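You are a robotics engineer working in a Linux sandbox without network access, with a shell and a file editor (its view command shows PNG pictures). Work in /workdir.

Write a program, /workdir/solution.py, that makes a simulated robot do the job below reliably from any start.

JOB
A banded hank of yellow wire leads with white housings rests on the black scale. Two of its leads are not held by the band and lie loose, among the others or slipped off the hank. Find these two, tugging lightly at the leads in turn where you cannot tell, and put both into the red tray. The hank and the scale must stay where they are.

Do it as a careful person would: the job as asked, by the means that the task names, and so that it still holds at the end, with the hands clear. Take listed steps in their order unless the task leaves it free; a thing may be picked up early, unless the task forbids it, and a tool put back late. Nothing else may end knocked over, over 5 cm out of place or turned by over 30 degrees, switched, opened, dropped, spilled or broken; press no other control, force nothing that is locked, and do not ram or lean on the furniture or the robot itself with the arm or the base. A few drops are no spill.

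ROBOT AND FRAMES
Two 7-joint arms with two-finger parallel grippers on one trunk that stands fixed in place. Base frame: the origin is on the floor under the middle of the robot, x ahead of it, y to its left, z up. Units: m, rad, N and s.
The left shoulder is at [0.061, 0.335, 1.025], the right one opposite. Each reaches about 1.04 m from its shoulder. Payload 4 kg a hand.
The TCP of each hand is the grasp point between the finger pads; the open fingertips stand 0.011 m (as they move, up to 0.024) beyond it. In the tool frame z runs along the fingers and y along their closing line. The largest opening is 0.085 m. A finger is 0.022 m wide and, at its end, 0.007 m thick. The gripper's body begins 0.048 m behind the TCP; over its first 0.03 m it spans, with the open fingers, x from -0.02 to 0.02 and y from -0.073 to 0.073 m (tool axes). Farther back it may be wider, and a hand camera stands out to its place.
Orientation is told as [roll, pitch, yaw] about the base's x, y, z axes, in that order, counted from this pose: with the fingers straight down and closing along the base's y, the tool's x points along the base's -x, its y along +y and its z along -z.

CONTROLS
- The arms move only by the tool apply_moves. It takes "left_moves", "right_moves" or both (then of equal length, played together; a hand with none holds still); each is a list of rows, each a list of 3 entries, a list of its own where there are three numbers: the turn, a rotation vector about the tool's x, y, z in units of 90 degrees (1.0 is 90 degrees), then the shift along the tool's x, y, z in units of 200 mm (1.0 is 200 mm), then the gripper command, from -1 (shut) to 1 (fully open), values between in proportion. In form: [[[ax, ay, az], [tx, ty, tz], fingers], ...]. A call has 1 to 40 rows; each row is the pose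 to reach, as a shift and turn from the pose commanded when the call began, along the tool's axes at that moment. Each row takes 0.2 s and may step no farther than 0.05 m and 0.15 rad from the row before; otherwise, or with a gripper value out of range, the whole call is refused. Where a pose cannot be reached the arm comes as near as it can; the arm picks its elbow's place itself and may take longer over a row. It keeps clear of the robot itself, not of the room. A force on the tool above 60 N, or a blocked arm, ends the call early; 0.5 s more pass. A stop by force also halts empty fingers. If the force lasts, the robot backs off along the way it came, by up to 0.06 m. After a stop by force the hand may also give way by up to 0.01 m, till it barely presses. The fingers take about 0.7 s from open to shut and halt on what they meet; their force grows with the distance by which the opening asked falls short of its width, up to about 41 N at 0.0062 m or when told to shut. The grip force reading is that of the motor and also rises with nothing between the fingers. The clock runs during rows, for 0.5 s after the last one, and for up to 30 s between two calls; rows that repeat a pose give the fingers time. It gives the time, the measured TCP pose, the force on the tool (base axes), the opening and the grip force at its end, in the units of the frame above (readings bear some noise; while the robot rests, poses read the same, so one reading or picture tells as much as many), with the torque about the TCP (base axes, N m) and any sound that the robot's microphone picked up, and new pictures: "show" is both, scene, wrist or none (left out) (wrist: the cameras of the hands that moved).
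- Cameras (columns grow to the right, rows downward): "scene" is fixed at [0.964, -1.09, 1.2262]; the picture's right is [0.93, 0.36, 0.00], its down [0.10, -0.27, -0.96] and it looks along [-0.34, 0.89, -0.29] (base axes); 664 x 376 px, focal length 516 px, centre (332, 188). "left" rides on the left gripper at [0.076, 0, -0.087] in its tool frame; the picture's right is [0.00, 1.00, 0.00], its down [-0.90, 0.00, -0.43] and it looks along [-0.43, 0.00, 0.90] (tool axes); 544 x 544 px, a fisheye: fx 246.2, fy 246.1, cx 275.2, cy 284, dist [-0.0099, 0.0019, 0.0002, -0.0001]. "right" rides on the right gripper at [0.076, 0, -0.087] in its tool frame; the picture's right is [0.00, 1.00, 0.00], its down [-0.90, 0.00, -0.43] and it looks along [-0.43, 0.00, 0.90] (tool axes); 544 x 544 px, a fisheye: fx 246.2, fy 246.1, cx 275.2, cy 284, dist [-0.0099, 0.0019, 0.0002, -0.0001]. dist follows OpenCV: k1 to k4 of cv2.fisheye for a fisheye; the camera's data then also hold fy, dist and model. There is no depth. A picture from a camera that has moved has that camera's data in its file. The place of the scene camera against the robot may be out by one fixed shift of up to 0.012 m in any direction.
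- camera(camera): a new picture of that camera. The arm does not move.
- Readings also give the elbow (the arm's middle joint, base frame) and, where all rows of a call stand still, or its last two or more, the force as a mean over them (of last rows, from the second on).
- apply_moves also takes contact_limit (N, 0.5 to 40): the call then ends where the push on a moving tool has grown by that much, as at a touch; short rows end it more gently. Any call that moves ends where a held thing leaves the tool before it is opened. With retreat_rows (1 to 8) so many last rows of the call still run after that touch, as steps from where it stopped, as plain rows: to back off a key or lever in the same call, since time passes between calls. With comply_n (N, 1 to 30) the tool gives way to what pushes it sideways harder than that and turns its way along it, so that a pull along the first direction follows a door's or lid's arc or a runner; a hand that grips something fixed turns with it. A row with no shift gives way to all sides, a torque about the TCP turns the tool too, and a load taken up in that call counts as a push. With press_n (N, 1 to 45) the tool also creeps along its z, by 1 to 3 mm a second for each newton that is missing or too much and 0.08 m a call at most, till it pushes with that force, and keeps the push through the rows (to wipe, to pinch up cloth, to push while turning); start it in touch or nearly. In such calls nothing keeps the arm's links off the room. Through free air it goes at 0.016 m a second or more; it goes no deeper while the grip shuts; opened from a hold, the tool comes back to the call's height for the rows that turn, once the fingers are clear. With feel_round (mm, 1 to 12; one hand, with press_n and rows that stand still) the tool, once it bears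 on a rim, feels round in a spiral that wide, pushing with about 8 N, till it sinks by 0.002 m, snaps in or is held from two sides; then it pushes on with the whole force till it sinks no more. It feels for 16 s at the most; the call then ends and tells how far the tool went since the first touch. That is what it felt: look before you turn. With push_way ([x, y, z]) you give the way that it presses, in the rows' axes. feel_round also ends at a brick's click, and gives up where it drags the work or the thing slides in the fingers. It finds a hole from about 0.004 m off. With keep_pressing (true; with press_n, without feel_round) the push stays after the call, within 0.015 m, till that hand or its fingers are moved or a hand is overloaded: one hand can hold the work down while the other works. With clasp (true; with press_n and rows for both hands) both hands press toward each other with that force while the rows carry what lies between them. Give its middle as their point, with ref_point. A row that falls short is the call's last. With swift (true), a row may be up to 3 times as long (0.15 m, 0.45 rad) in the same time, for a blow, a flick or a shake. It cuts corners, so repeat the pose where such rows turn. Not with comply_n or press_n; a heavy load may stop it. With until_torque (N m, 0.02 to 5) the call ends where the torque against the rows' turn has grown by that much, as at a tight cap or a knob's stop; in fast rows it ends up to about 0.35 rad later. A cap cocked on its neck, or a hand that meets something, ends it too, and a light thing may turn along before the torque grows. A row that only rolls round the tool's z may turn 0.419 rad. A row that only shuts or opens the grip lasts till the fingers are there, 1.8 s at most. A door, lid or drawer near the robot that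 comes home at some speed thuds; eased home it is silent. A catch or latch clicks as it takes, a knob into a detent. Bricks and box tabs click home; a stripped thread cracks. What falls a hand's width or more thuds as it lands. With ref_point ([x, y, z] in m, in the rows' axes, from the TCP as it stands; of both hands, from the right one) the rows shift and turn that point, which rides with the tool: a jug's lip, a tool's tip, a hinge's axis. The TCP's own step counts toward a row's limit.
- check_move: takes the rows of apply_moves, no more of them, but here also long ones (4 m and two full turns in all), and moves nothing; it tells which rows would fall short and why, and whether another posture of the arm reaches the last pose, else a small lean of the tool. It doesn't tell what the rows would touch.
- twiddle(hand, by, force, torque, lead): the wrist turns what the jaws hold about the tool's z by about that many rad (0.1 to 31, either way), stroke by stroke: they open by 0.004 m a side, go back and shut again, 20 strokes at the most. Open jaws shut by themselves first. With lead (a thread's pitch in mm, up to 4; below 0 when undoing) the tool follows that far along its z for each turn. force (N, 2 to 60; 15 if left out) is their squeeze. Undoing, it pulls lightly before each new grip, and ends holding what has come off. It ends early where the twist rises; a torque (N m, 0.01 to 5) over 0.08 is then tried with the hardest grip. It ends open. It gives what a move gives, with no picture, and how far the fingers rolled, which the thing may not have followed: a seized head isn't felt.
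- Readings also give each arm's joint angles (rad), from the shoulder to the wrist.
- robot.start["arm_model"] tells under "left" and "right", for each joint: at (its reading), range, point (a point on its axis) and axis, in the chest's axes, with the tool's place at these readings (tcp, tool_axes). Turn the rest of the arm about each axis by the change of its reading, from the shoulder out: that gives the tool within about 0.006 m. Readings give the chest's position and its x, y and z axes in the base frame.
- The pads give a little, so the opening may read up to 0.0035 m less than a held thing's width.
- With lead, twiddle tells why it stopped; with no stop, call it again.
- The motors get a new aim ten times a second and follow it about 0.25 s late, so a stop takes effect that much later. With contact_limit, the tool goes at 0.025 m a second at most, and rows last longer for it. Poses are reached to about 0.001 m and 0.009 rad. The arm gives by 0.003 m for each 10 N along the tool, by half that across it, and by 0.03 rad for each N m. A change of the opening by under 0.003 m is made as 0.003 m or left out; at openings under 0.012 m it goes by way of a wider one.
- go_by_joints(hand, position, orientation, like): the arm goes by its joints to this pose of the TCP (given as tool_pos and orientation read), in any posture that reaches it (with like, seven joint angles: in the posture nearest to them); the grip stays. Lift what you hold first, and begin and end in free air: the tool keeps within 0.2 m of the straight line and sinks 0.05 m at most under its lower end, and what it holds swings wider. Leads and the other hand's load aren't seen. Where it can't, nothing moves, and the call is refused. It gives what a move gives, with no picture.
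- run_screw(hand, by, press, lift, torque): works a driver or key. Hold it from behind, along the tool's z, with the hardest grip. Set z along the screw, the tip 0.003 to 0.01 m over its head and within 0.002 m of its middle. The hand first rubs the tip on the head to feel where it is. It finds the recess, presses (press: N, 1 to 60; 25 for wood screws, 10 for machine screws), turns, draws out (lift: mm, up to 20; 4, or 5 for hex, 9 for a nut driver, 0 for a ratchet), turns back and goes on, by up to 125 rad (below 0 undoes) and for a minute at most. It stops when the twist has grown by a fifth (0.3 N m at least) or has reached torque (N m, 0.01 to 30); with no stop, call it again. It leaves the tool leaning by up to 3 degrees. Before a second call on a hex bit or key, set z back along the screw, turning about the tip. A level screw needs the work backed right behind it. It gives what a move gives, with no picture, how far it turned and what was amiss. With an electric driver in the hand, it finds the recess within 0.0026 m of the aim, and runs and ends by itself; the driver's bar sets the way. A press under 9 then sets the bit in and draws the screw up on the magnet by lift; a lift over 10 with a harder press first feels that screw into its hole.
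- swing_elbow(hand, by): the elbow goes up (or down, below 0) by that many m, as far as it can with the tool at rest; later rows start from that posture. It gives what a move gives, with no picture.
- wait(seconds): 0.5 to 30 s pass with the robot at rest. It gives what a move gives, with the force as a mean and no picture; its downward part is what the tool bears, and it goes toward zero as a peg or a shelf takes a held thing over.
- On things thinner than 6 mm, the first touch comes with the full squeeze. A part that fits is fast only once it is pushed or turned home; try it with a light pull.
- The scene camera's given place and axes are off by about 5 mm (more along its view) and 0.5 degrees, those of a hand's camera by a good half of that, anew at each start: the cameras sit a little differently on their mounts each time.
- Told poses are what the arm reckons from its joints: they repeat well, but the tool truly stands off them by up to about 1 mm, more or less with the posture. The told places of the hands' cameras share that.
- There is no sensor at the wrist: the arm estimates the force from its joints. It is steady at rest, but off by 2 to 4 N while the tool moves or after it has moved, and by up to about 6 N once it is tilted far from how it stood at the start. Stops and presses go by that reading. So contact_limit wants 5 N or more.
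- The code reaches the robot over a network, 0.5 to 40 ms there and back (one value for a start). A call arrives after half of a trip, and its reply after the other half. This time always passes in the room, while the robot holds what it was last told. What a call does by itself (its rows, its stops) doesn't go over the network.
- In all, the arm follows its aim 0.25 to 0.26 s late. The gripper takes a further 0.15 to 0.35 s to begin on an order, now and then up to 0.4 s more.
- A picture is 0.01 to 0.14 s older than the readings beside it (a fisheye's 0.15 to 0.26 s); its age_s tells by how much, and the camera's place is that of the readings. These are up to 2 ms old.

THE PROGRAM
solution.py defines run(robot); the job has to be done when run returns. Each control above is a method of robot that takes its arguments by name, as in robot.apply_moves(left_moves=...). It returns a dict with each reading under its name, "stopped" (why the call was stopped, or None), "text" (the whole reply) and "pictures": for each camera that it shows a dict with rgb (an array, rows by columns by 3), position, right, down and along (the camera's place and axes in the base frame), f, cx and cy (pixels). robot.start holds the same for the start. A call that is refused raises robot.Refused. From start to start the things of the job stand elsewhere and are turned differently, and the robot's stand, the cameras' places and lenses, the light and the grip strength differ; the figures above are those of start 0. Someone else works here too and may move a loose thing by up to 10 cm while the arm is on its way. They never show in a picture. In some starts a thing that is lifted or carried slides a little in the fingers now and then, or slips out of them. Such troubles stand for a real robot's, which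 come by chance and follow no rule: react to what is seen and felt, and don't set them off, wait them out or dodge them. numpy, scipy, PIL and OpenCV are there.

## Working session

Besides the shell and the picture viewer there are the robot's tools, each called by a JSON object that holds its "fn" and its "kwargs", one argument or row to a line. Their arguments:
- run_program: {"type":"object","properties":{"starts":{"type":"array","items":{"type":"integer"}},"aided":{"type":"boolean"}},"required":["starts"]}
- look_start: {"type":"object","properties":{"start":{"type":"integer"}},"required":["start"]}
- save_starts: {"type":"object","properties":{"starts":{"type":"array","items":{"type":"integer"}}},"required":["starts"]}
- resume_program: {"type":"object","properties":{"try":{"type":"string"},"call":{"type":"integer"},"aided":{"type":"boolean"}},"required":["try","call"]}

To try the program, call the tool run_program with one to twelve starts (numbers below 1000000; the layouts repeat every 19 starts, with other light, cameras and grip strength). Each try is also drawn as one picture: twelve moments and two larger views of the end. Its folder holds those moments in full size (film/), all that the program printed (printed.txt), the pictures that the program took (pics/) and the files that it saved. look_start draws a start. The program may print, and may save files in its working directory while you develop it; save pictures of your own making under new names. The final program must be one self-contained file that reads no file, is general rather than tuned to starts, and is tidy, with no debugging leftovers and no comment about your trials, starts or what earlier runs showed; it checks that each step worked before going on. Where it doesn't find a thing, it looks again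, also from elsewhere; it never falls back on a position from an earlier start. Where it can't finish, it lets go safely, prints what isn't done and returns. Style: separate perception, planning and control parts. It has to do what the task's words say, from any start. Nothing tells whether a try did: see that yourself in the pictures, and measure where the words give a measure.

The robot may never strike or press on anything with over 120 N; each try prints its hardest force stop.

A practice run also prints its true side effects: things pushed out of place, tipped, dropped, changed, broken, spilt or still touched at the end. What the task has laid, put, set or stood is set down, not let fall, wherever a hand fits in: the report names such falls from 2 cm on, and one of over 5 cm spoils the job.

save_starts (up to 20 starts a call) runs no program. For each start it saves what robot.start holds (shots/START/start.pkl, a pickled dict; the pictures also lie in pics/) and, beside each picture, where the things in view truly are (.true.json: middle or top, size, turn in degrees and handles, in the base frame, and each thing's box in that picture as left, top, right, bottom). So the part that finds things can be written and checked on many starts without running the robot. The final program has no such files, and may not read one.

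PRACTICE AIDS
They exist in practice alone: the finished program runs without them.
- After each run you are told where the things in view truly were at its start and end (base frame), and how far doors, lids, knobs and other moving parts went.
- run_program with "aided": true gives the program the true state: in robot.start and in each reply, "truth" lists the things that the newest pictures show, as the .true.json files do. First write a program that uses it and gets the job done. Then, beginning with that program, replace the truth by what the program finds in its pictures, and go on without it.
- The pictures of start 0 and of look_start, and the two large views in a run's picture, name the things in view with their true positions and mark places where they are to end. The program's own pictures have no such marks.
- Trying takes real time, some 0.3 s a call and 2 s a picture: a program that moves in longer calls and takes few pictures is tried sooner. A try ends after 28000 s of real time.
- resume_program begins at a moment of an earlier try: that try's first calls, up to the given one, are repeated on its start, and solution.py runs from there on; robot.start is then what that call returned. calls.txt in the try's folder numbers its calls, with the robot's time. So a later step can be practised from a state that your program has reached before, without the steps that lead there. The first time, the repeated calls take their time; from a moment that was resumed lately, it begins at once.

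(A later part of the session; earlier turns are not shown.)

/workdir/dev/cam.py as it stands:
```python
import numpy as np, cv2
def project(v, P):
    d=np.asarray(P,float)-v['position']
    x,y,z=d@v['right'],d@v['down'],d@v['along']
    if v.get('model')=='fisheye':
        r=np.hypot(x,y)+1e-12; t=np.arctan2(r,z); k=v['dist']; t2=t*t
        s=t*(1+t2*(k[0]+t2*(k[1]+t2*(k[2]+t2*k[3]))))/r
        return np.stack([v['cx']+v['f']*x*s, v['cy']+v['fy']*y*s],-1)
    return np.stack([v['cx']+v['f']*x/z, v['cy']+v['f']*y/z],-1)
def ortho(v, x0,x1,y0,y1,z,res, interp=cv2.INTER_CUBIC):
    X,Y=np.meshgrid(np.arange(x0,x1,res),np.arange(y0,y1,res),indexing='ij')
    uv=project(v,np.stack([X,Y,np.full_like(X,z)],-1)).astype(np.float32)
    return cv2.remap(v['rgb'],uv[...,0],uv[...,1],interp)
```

```bash
cd /workdir; grep -H '!!' runs/006*/printed.txt | cut -c1-220; cat > dev/ev.py <<'E'
import pickle,sys,numpy as np,glob
for d in sys.argv[1:]:
    V=pickle.load(open(d+'/views.pkl','rb')); prev=None; s=''
    for v in V:
        t=[t for t in v['truth'] if t['name']=='rework tray']
        if t:
            c=np.array(t[0]['centre'])
            if prev is not None and np.linalg.norm(c-prev)>0.008: s+=f" {v['tag']}@{v['t']}:{(c-prev)[:2].round(3)}"
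            prev=c
    print(d,s)
E
python3 dev/ev.py runs/006*; python3 -c "
import sys; sys.path.insert(0,'dev')
from cam import *
import pickle,glob
from PIL import Image
W=Image.new('RGB',(1800,1200))
for k,s in enumerate([0,1,2,3,4,5]):
    V=pickle.load(open(f'runs/006_start{s}/views.pkl','rb'))
    v=[v for v in V if v['tag']=='up'][-1]
    c=[t for t in v['truth'] if t['name']=='rework tray'][0]['centre']
    im=ortho(v['pic'],c[0]-0.1,c[0]+0.1,c[1]-0.1,c[1]+0.1,0.776,0.000333)
    W.paste(Image.fromarray(im),((k%3)*600,(k//3)*600))
W.save('pics/m.png')
"
```

```text
runs/006_start0 
runs/006_start1  survey@19.9:[0.063 0.044]
runs/006_start10 
runs/006_start17 
runs/006_start2  survey@19.2:[0.046 0.063]
runs/006_start3  survey@20.5:[-0.013  0.058]
runs/006_start4 
runs/006_start5 
runs/006_start6 
runs/006_start7 
runs/006_start8 
runs/006_start9 
```

View /workdir/pics/m.png

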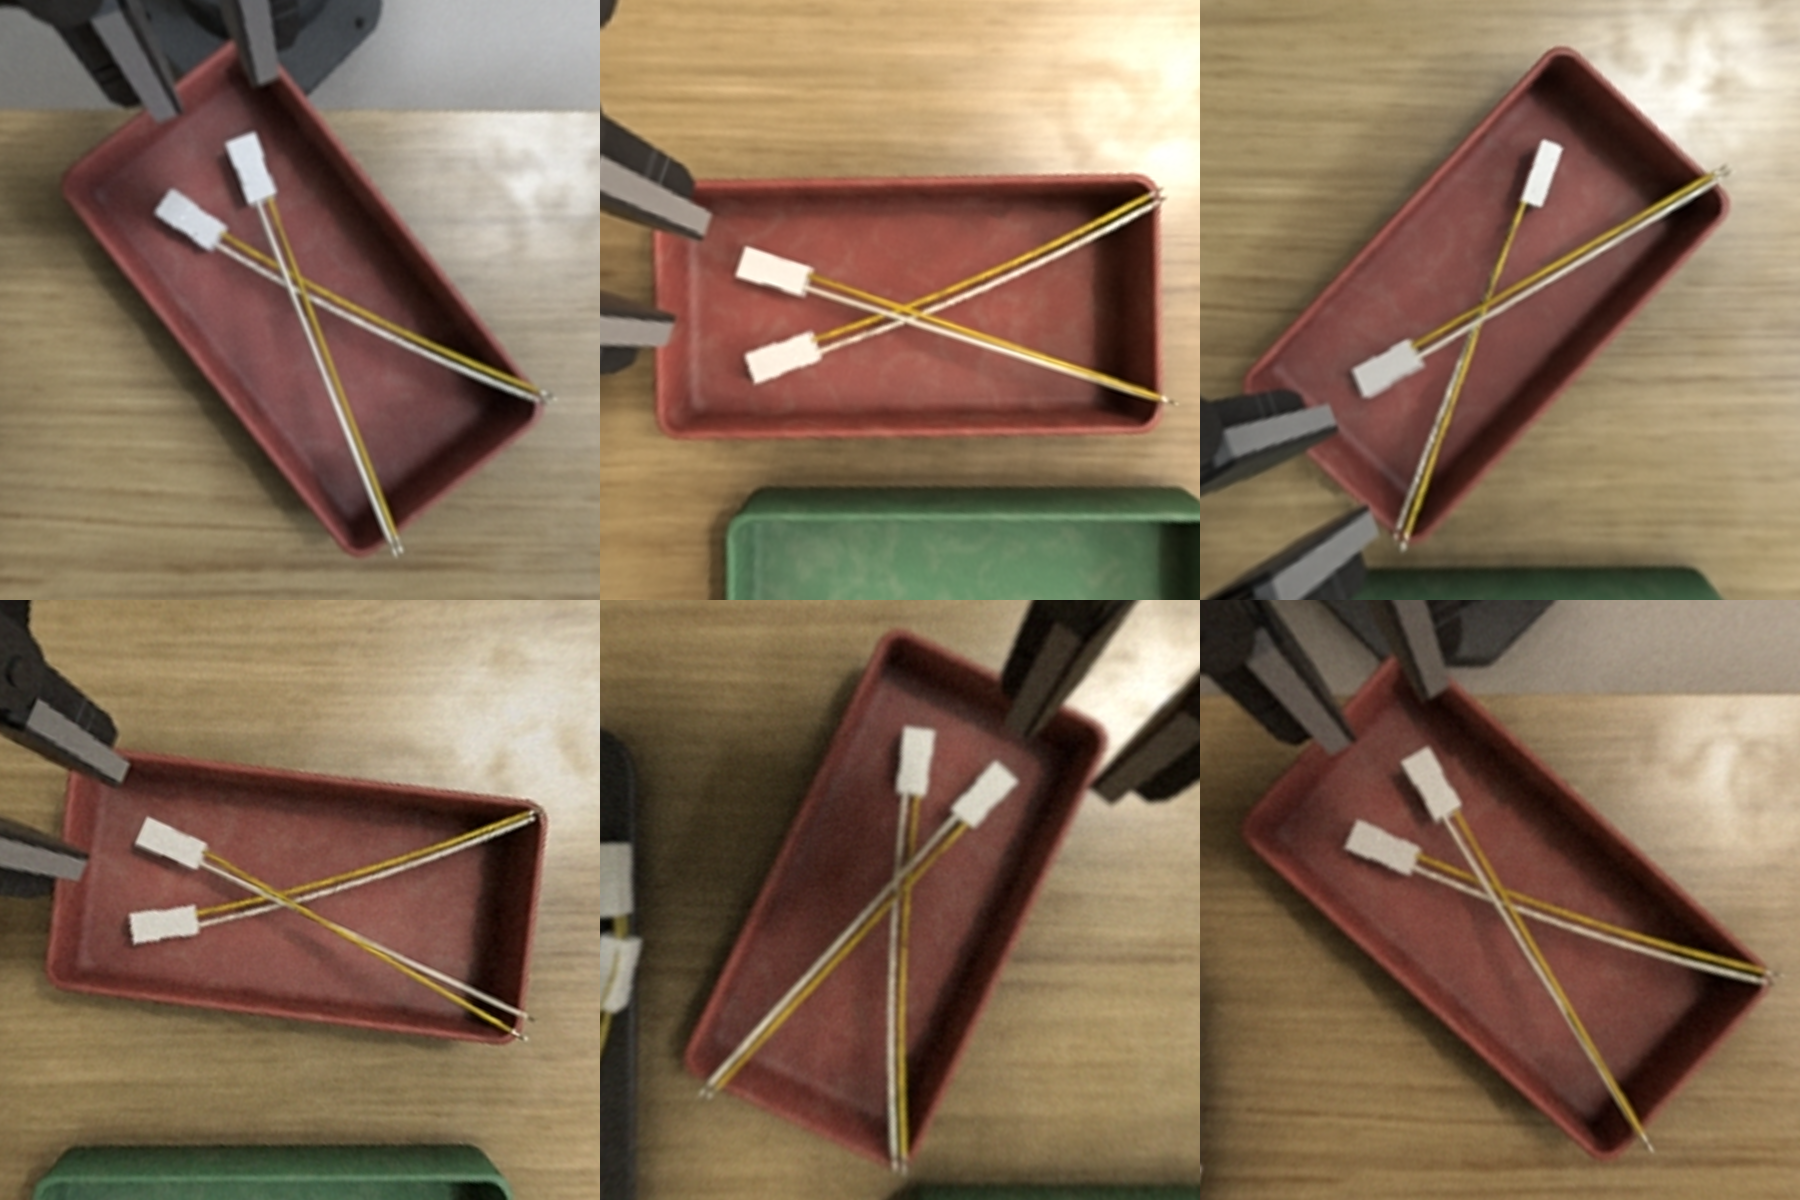

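```bash
cd /workdir; cat > dev/geo.py <<'E'
import itertools
import cv2
import numpy as np
from scipy import ndimage, optimize
from scipy.spatial.transform import Rotation

UP = np.array([0.0, 0.0, 1.0])


class View:
    """A hand-camera picture and the pose from which it was taken."""

    def __init__(self, picture, opening):
        self.rgb = np.asarray(picture["rgb"])
        self.told_position = np.array(picture["position"], float)
        told = np.column_stack([picture["right"], picture["down"], picture["along"]])
        self.told_axes = Rotation.from_matrix(told).as_matrix()
        self.focal = np.array([picture["f"], picture.get("fy", picture["f"])])
        self.centre = np.array([picture["cx"], picture["cy"]])
        self.dist = np.array(picture["dist"], float)
        self.opening = opening
        self.remount(np.zeros(6))

    def remount(self, mount):
        """Applies a correction (shift, turn) in the camera's own axes."""
        self.position = self.told_position + self.told_axes @ mount[:3]
        self.axes = self.told_axes @ Rotation.from_rotvec(mount[3:]).as_matrix()

    def _bend(self, angle):
        return 1 + sum(k * angle ** (2 * i + 2) for i, k in enumerate(self.dist))

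    def lens(self, local):
        radius = np.hypot(local[..., 0], local[..., 1]) + 1e-12
        angle = np.arctan2(radius, local[..., 2])
        return self.centre + self.focal * local[..., :2] * (angle * self._bend(angle) / radius)[..., None]

    def project(self, points):
        return self.lens((np.asarray(points) - self.position) @ self.axes)

    def local_rays(self, pixels):
        flat = (np.asarray(pixels, float) - self.centre) / self.focal
        bent = np.hypot(flat[..., 0], flat[..., 1]) + 1e-12
        angle = bent
        for _ in range(4):
            angle = bent / self._bend(angle)
        return np.concatenate([flat * (np.sin(angle) / bent)[..., None], np.cos(angle)[..., None]], -1)

    def rays(self, pixels):
        return self.local_rays(pixels) @ self.axes.T


class Grid:
    """A square raster on a level plane; rows follow x and columns follow y."""

    def __init__(self, middle, half, step):
        self.step = step
        self.size = 2 * int(round(half / step)) + 1
        self.origin = np.asarray(middle, float)[:2] - step * (self.size // 2)

    def points(self, z):
        steps = np.arange(self.size) * self.step
        x, y = np.meshgrid(self.origin[0] + steps, self.origin[1] + steps, indexing="ij")
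        return np.stack([x, y, np.full_like(x, z)], -1)

    def to_world(self, cells):
        return self.origin + np.asarray(cells, float) * self.step

    def to_cells(self, points):
        return (np.asarray(points)[..., :2] - self.origin) / self.step

    def rectify(self, view, image, z, mode=cv2.INTER_LINEAR):
        pixels = view.project(self.points(z)).astype(np.float32)
        return cv2.remap(image, pixels, None, mode)
E
cat > dev/load.py <<'E'
import pickle,sys,numpy as np,cv2
sys.path.insert(0,'/workdir/dev')
from PIL import Image
def load(run,View):
    V=pickle.load(open(f'/workdir/runs/{run}/views.pkl','rb')); out=[]
    for v in V:
        w=View(v['pic'],v['w']); w.tag=v['tag']; w.truth=v['truth']; w.p=v['p']; w.R=v['R']; out.append(w)
    return out
def thing(v,n): return [t for t in v.truth if t['name'].startswith(n)]
def sheet(ims,cols,name='m'):
    ims=[np.dstack([i]*3) if i.ndim==2 else i for i in ims]
    h=max(i.shape[0] for i in ims); w=max(i.shape[1] for i in ims)
    W=np.zeros((h*((len(ims)+cols-1)//cols),w*cols,3),np.uint8)
    for k,i in enumerate(ims): W[(k//cols)*h:(k//cols)*h+i.shape[0],(k%cols)*w:(k%cols)*w+i.shape[1]]=np.clip(i,0,255)
    Image.fromarray(W).save(f'/workdir/pics/{name}.png')
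STARTS=[0,1,2,3,4,5,6,7,8,9,10,17]
E
python3 -c "
import sys; sys.path.insert(0,'dev')
from load import *; from geo import *
op=[];cl=[]
for s in STARTS:
    V=load(f'006_start{s}',View)
    op+= [v.rgb for v in V if v.opening>0.08]; cl+=[v.rgb for v in V if 0.015<v.opening<0.02]
V=load('006_start4',View)
sheet([np.percentile(op,60,axis=0)*1.5,np.percentile(cl,60,axis=0)*1.5]+[v.rgb for v in V[:3]]+[V[i].rgb for i in (3,6,9)],4)
"
```

```text
(no output)
```

View /workdir/pics/m.png

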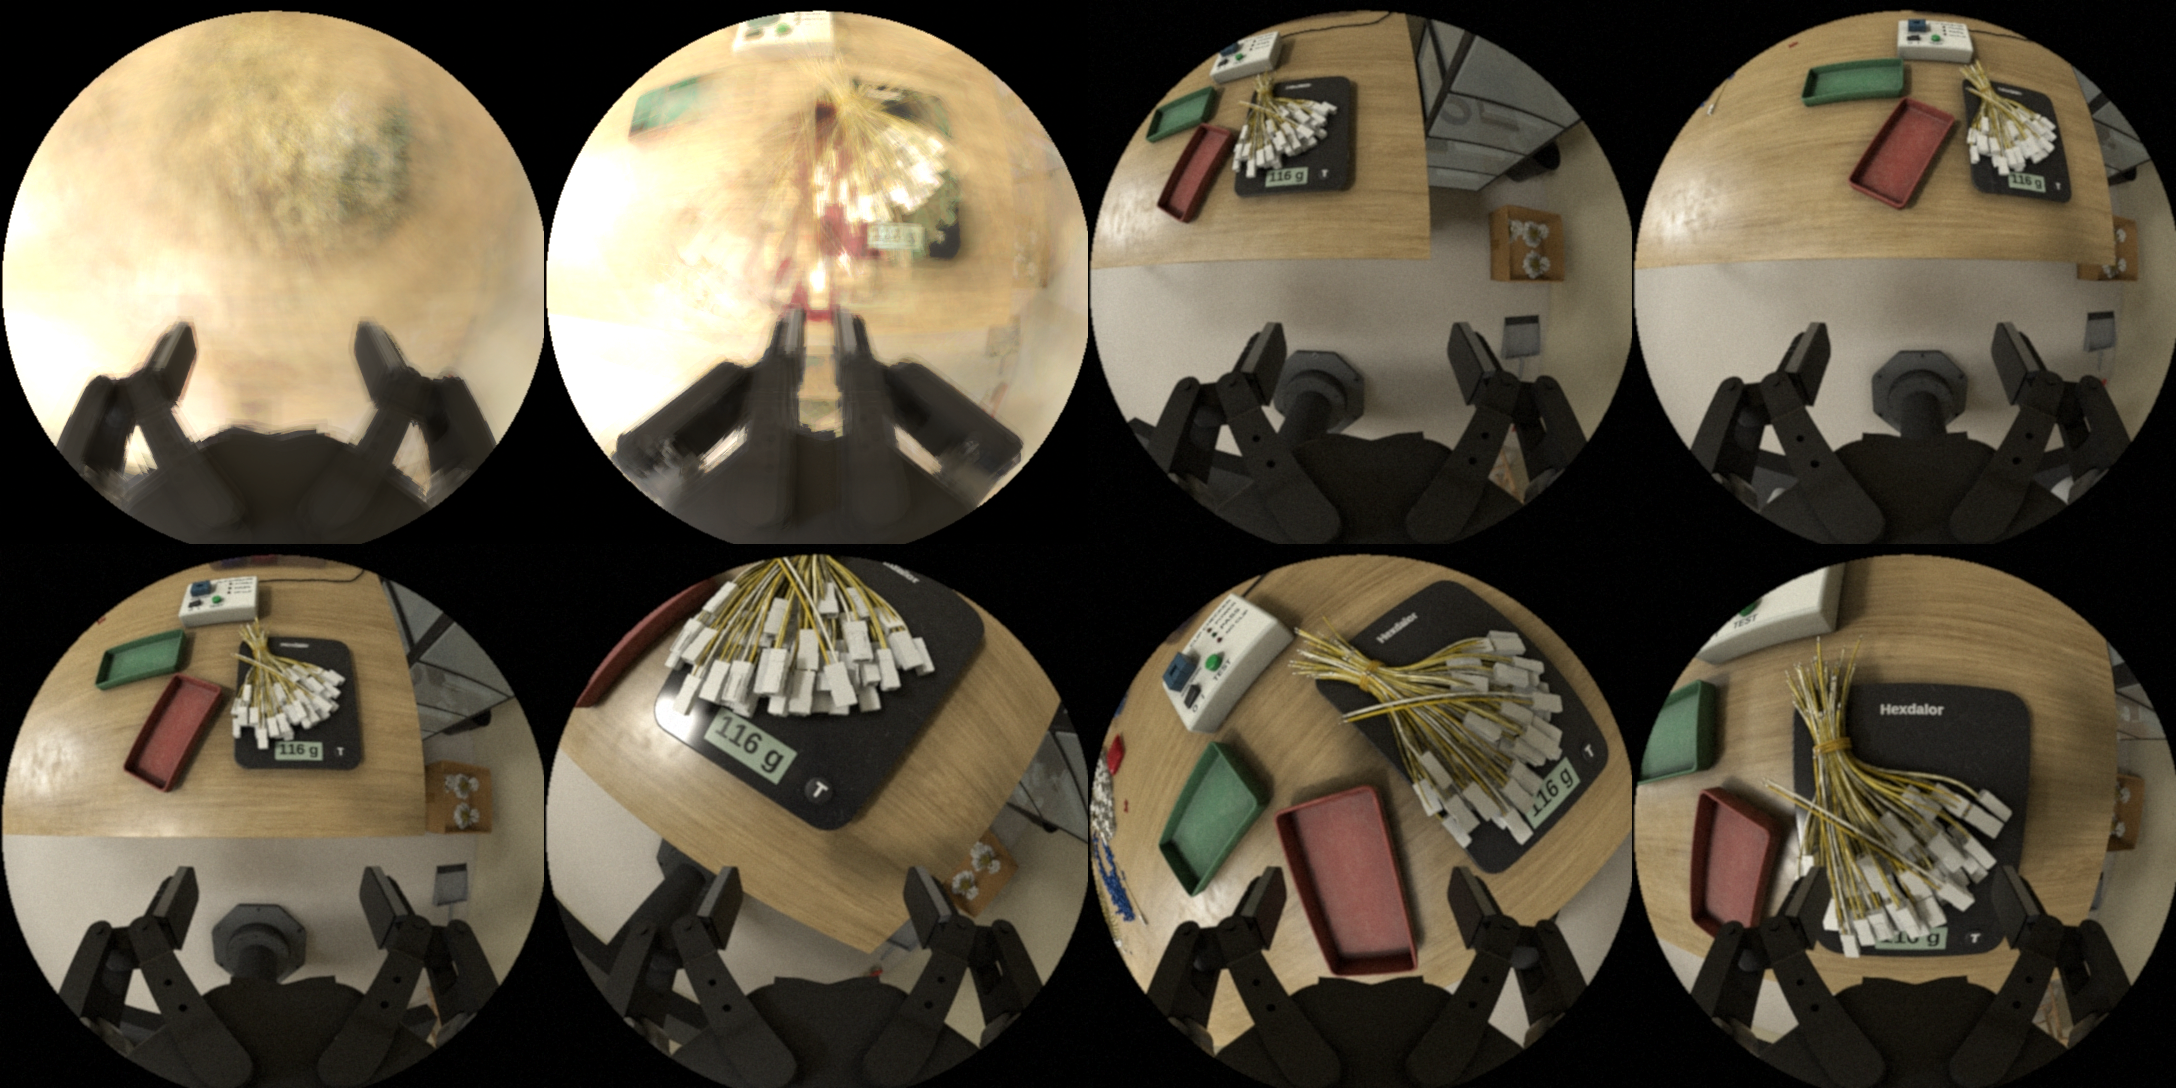

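```bash
cd /workdir; python3 - <<'E'
s=open('dev/geo.py').read()
s=s.replace('''UP = np.array([0.0, 0.0, 1.0])
''','''UP = np.array([0.0, 0.0, 1.0])
CAMERA_AT = np.array([0.076, 0.0, -0.087])
CAMERA_AXES = np.array([[0.0, -0.902, -0.431], [1.0, 0.0, 0.0], [0.0, -0.431, 0.902]])
FINGER_WIDTH, FINGER_THICKNESS = 0.022, 0.007


def fingertip_reach(opening):
    """How far the fingertips stand beyond the TCP; the fingers swing on links."""
    return np.sqrt(0.0575 ** 2 - (opening / 2 - 0.0055) ** 2) - 0.033

''')
s=s.replace('''        self.remount(np.zeros(6))
''','''        self.remount(np.zeros(6))
        self.clear = self._clear_pixels()

    def _clear_pixels(self):
        """Mask of the pixels that are inside the lens circle and not hidden by the gripper."""
        rows, columns = self.rgb.shape[:2]
        mask = np.zeros((rows, columns), np.uint8)
        cv2.circle(mask, tuple(int(c) for c in self.centre), min(rows, columns) // 2 - 5, 1, -1)
        inner, tip = self.opening / 2 - 0.002, fingertip_reach(self.opening)
        sections = [(0.013, inner, inner + 0.011, tip + 0.003), (0.014, inner, inner + 0.024, tip - 0.036),
                    (0.02, min(inner, 0.02), inner + 0.05, tip - 0.042), (0.026, 0.0, 0.095, -0.052),
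                    (0.04, 0.0, 0.1, -0.09)]
        for side, pair in itertools.product((-1, 1), zip(sections, sections[1:])):
            corners = np.array([[x, side * y, z] for half, near, far, z in pair
                                for x in (-half, half) for y in (near, far)])
            outline = self.lens((corners - CAMERA_AT) @ CAMERA_AXES).astype(np.int32)
            cv2.fillConvexPoly(mask, cv2.convexHull(outline), 0)
        mask[int(rows * 0.77):] = 0
        mask[[0, -1], :] = mask[:, [0, -1]] = 0
        return mask
''')
s+='''

def keypoints(view):
    if not hasattr(view, "features"):
        grey = cv2.createCLAHE(2.0, (6, 6)).apply(cv2.cvtColor(view.rgb, cv2.COLOR_RGB2GRAY))
        mask = cv2.erode(view.clear, np.ones((9, 9), np.uint8))
        sift = cv2.SIFT_create(1500, contrastThreshold=0.025, enable_precise_upscale=True)
        found, descriptors = sift.detectAndCompute(grey, mask)
        view.features = view.local_rays(np.array([k.pt for k in found]).reshape(-1, 2)), descriptors
    return view.features


class Matches:
    """Features matched between pairs of views, as pairs of rays."""

    def __init__(self, views):
        self.views = views
        pairs, rays = [np.zeros((0, 2), int)], [np.zeros((0, 2, 3))]
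        for i, j in itertools.combinations(range(len(views)), 2):
            (rays_i, marks_i), (rays_j, marks_j) = keypoints(views[i]), keypoints(views[j])
            if min(len(rays_i), len(rays_j)) < 2 or np.linalg.norm(views[i].position - views[j].position) < 0.02:
                continue
            good = [a for a, b in cv2.BFMatcher().knnMatch(marks_i, marks_j, k=2) if a.distance < 0.75 * b.distance]
            pairs.append(np.tile([i, j], (len(good), 1)))
            rays.append(np.stack([rays_i[[m.queryIdx for m in good]], rays_j[[m.trainIdx for m in good]]], 1))
        self.pairs, self.rays = np.concatenate(pairs), np.concatenate(rays)

    def keep(self, chosen):
        self.pairs, self.rays = self.pairs[chosen], self.rays[chosen]

    def triangulate(self):
        """For each match: the point, the angle by which its rays miss, and the angle between them."""
        origins = np.array([v.position for v in self.views])[self.pairs]
        rays = np.einsum("npij,npj->npi", np.array([v.axes for v in self.views])[self.pairs], self.rays)
        base, normal = origins[:, 1] - origins[:, 0], np.cross(rays[:, 0], rays[:, 1])
        spread = np.linalg.norm(normal, axis=1) + 1e-9
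        depths = np.einsum("npi,ni->np", np.cross(base[:, None], rays[:, ::-1]), normal) / spread[:, None] ** 2
        miss = np.sum(base * normal, 1) / spread / np.linalg.norm(depths, axis=1)
        spread[(depths < 0.04).any(1)] = 0
        return (origins + depths[..., None] * rays).mean(1), miss, spread
'''
open('dev/geo.py','w').write(s)
E
cat > dev/t_ba.py <<'E'
from load import *; from geo import *
import time
def calib(V,perview=0):
    M=Matches(V); P,miss,sp=M.triangulate(); M.keep((abs(miss)<0.04)&(sp>0.15))
    n=len(V)
    sig=np.r_[[0.003]*3,[0.006]*3]
    def res(x):
        for i,v in enumerate(V): v.remount(x[:6]*sig+(x[6+6*i:12+6*i]*np.r_[[3e-4]*3,[1e-3]*3] if perview else 0))
        m=M.triangulate()[1]/0.0015
        return np.r_[np.sign(m)*np.sqrt(np.log1p(m*m)),x]
    x=np.zeros(6+6*n*perview)
    x=optimize.least_squares(res,x).x
    res(x); P,miss,sp=M.triangulate()
    return x[:6]*sig,P[abs(miss)<0.003],miss
def mode(z,lo,hi):
    z=z[(z>lo)&(z<hi)]; c=np.median(z)
    for _ in range(10): w=np.exp(-((z-c)/0.0015)**2); c=(w*z).sum()/w.sum()
    return c,len(z)
if __name__=='__main__':
  ims=[]
  for s in STARTS:
    A=load(f'006_start{s}',View)
    o=f'{s:2d}'
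    for tags,pv in((('over','survey'),0),(('resurvey1',),0),(('over','survey'),1)):
        V=[v for v in A if v.tag in tags]
        t=time.time(); m,P,miss=calib(V,pv)
        o+=f" | {(m[:3]*1e3).round(1)} {np.degrees(m[3:]).round(2)} n{len(P)} e{np.median(abs(miss))*246:.2f} z{mode(P[:,2],0.745,0.755)[0]:.4f} {mode(P[:,2],0.764,0.772)[0]:.4f} {time.time()-t:.0f}s"
    print(o)
    v=[v for v in A if v.tag=='up'][0]; v.remount(m)
    im=cv2.resize(v.rgb[290:370,235:315],None,fx=6,fy=6,interpolation=cv2.INTER_CUBIC)*1.5
    for sy in(-1,1):
        for y in (0,0.007):
            c=v.project(v.p+v.R@np.array([0.011,sy*(v.opening/2+y),fingertip_reach(v.opening)]))
            cv2.circle(im,tuple(((c-[235,290]+0.5)*6-0.5).round().astype(int)),2,(0,255,0),-1)
    ims.append(im)
  sheet(ims,4)
  sheet([v.rgb*(0.5+0.7*v.clear[...,None]) for v in (A[4],[v for v in A if v.tag=='up'][0])],2,'m2')
E
python3 dev/t_ba.py
```

```text
 0 | [ 0.5 -2.1 -2.5] [-0.11 -0.03 -0.14] n1250 e0.35 z0.7506 0.7685 2s | [  1.1   3.3 -17.1] [-0.03 -0.01 -0.37] n957 e0.36 z0.7506 0.7659 1s | [ 0.5 -1.6 -3. ] [-0.01 -0.08 -0.07] n1290 e0.26 z0.7509 0.7693 2s
 1 | [-2.8 -1.2  5. ] [-0.21  0.38  0.22] n1230 e0.34 z0.7492 0.7676 2s | [-1.9  0.2  1.7] [-0.06  0.18  0.05] n873 e0.31 z0.7527 0.7711 1s | [-2.5 -0.1  3. ] [-0.05  0.3   0.22] n1276 e0.21 z0.7513 0.7697 2s
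 2 | [ 2.7 -1.7 -3.9] [-0.12  0.13  0.09] n1347 e0.31 z0.7488 0.7672 2s | [ 2.8 -0.6 -5.9] [0.05 0.11 0.03] n1118 e0.29 z0.7510 0.7694 1s | [ 2.3 -0.8 -5.3] [-0.05  0.1   0.21] n1436 e0.22 z0.7503 0.7686 2s
 3 | [-0.5 -1.  -4. ] [-0.22  0.21  0.24] n985 e0.38 z0.7488 0.7676 2s | [ 1.1 -2.2  2.7] [ 0.01 -0.3   0.09] n706 e0.41 z0.7461 0.7681 1s | [-0.1 -0.6 -3.8] [-0.2   0.09  0.25] n1055 e0.24 z0.7479 0.7670 2s
 4 | [-2.5 -0.6  0.2] [-0.31  0.21 -0.12] n914 e0.42 z0.7492 0.7683 2s | [-2.3 -0.9  3.1] [-0.17  0.21 -0.13] n697 e0.38 z0.7467 0.7658 1s | [-2.5 -0.8  0.9] [-0.28  0.15 -0.06] n988 e0.30 z0.7496 0.7682 2s
 5 | [1.5 0.7 5. ] [ 0.12 -0.15  0.22] n1013 e0.39 z0.7492 0.7676 2s | [1.3 1.5 2.7] [ 0.03 -0.21  0.32] n862 e0.30 z0.7517 0.7701 2s | [1.5 1.6 2.9] [ 0.21 -0.23  0.32] n1069 e0.27 z0.7514 0.7700 3s
 6 | [-1.1 -3.  -0.8] [-0.31  0.18  0.03] n1129 e0.40 z0.7494 0.7669 2s | [-1.2 -2.2 -1.4] [-0.21  0.08  0.03] n912 e0.32 z0.7486 0.7678 2s | [-1.1 -2.9 -1.1] [-0.28  0.11  0.11] n1199 e0.25 z0.7492 0.7673 2s
 7 | [ 1.7 -0.3 -3.5] [-0.04  0.18  0.25] n1404 e0.36 z0.7493 0.7674 2s | [ 2.7  0.6 -5.9] [ 0.04 -0.16  0.06] n1046 e0.34 z0.7521 0.7701 1s | [ 1.9 -0.2 -3.1] [0.05 0.15 0.23] n1483 e0.24 z0.7491 0.7674 2s
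 8 | [ 3.5  4.5 -0.9] [ 0.23  0.31 -0.04] n1339 e0.33 z0.7519 0.7704 2s | [ 3.5  4.5 -1.3] [ 0.1   0.38 -0.15] n1071 e0.32 z0.7522 0.7709 2s | [3.4 3.8 0.4] [0.13 0.29 0.  ] n1371 e0.23 z0.7507 0.7691 2s
 9 | [-1.4  1.2 -5. ] [-0.14 -0.02  0.47] n1342 e0.37 z0.7512 0.7695 2s | [-1.3 -0.2 -0.1] [-0.04  0.18  0.31] n902 e0.39 z0.7464 0.7648 1s | [-1.1  0.5 -4. ] [-0.22 -0.13  0.54] n1416 e0.26 z0.7499 0.7685 2s
10 | [1.  2.1 1.7] [-0.36  0.37  0.1 ] n1192 e0.38 z0.7495 0.7682 2s | [1.9 2.2 0.2] [-0.41  0.1  -0.09] n885 e0.43 z0.7518 0.7700 1s | [1.3 2.1 1.2] [-0.33  0.2   0.15] n1248 e0.24 z0.7503 0.7688 2s
17 | [-0.2  1.3 -2.2] [-0.32 -0.01 -0.07] n1015 e0.37 z0.7483 0.7671 2s | [-0.1  2.4 -2.8] [-0.27 -0.02 -0.16] n846 e0.27 z0.7483 0.7675 1s | [-0.   1.4 -1.9] [-0.28 -0.02 -0.09] n1067 e0.24 z0.7479 0.7665 2s
```

View /workdir/pics/m.png

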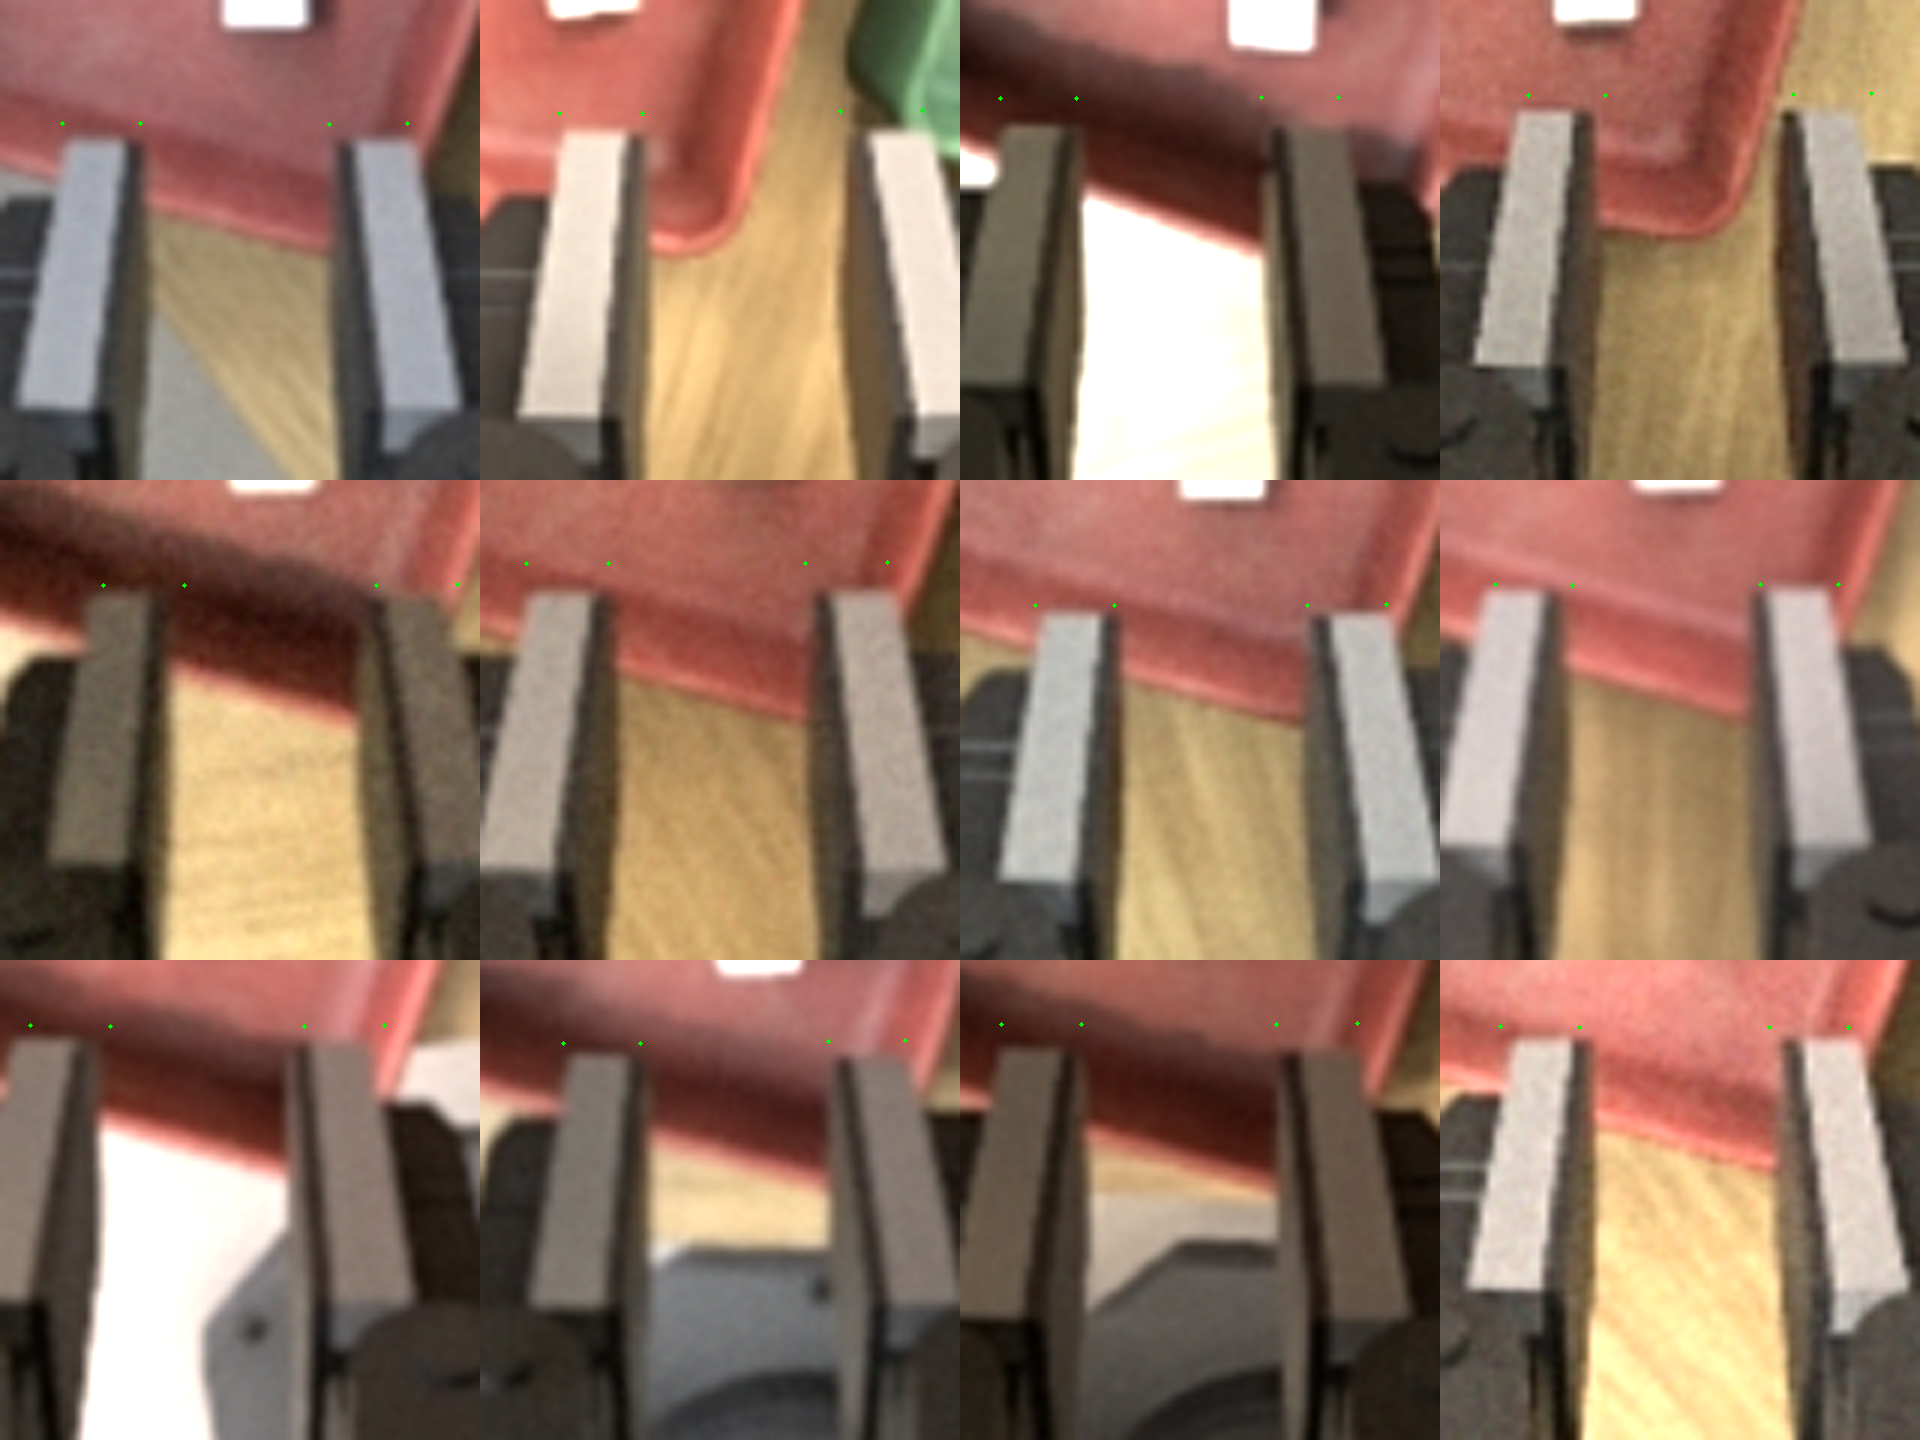

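View /workdir/pics/m2.png

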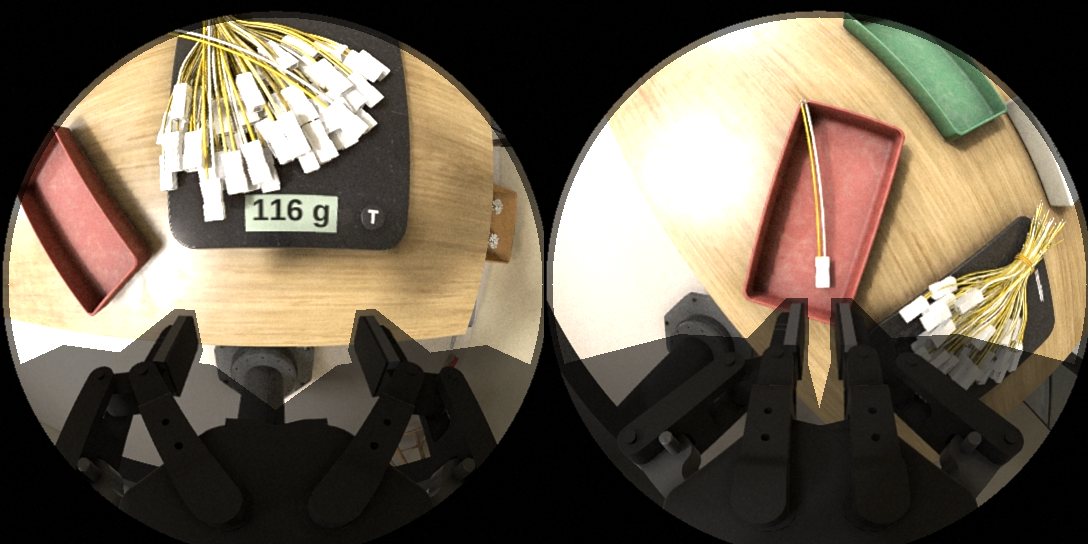

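```bash
cd /workdir; cat > dev/t_f.py <<'E'
from load import *; from geo import *
ims=[]
for s in (0,4):
    A=load(f'006_start{s}',View)
    print(np.array([v.R.T@(v.told_position-v.p) for v in A]).std(0).round(5),np.array([v.R.T@(v.told_position-v.p) for v in A]).mean(0).round(5), [v.opening for v in A][:12])
    V=[v for v in A if v.opening>0.08][:12]
    G=[np.log(cv2.GaussianBlur(v.rgb.mean(2),(0,0),0.6)+12) for v in V]
    g=np.median([np.hypot(*np.gradient(x)) for x in G],0)
    m=np.median([v.rgb for v in V],0)
    for im in (m*2,g*1200):
        ims.append(cv2.resize(im[310:400,130:220],None,fx=7,fy=7,interpolation=cv2.INTER_CUBIC))
sheet(ims,2)
E
python3 dev/t_f.py
```

```text
[0.00029 0.00053 0.00017] [ 0.077   -0.00036 -0.08557] [0.0853, 0.0853, 0.0853, 0.0853, 0.0853, 0.0853, 0.0853, 0.0853, 0.0853, 0.0853, 0.0853, 0.0853]
[0.00046 0.00031 0.00018] [ 0.07647 -0.00074 -0.0857 ] [0.0851, 0.0851, 0.0851, 0.0851, 0.0851, 0.0851, 0.0851, 0.0851, 0.0851, 0.0851, 0.0851, 0.0851]
```

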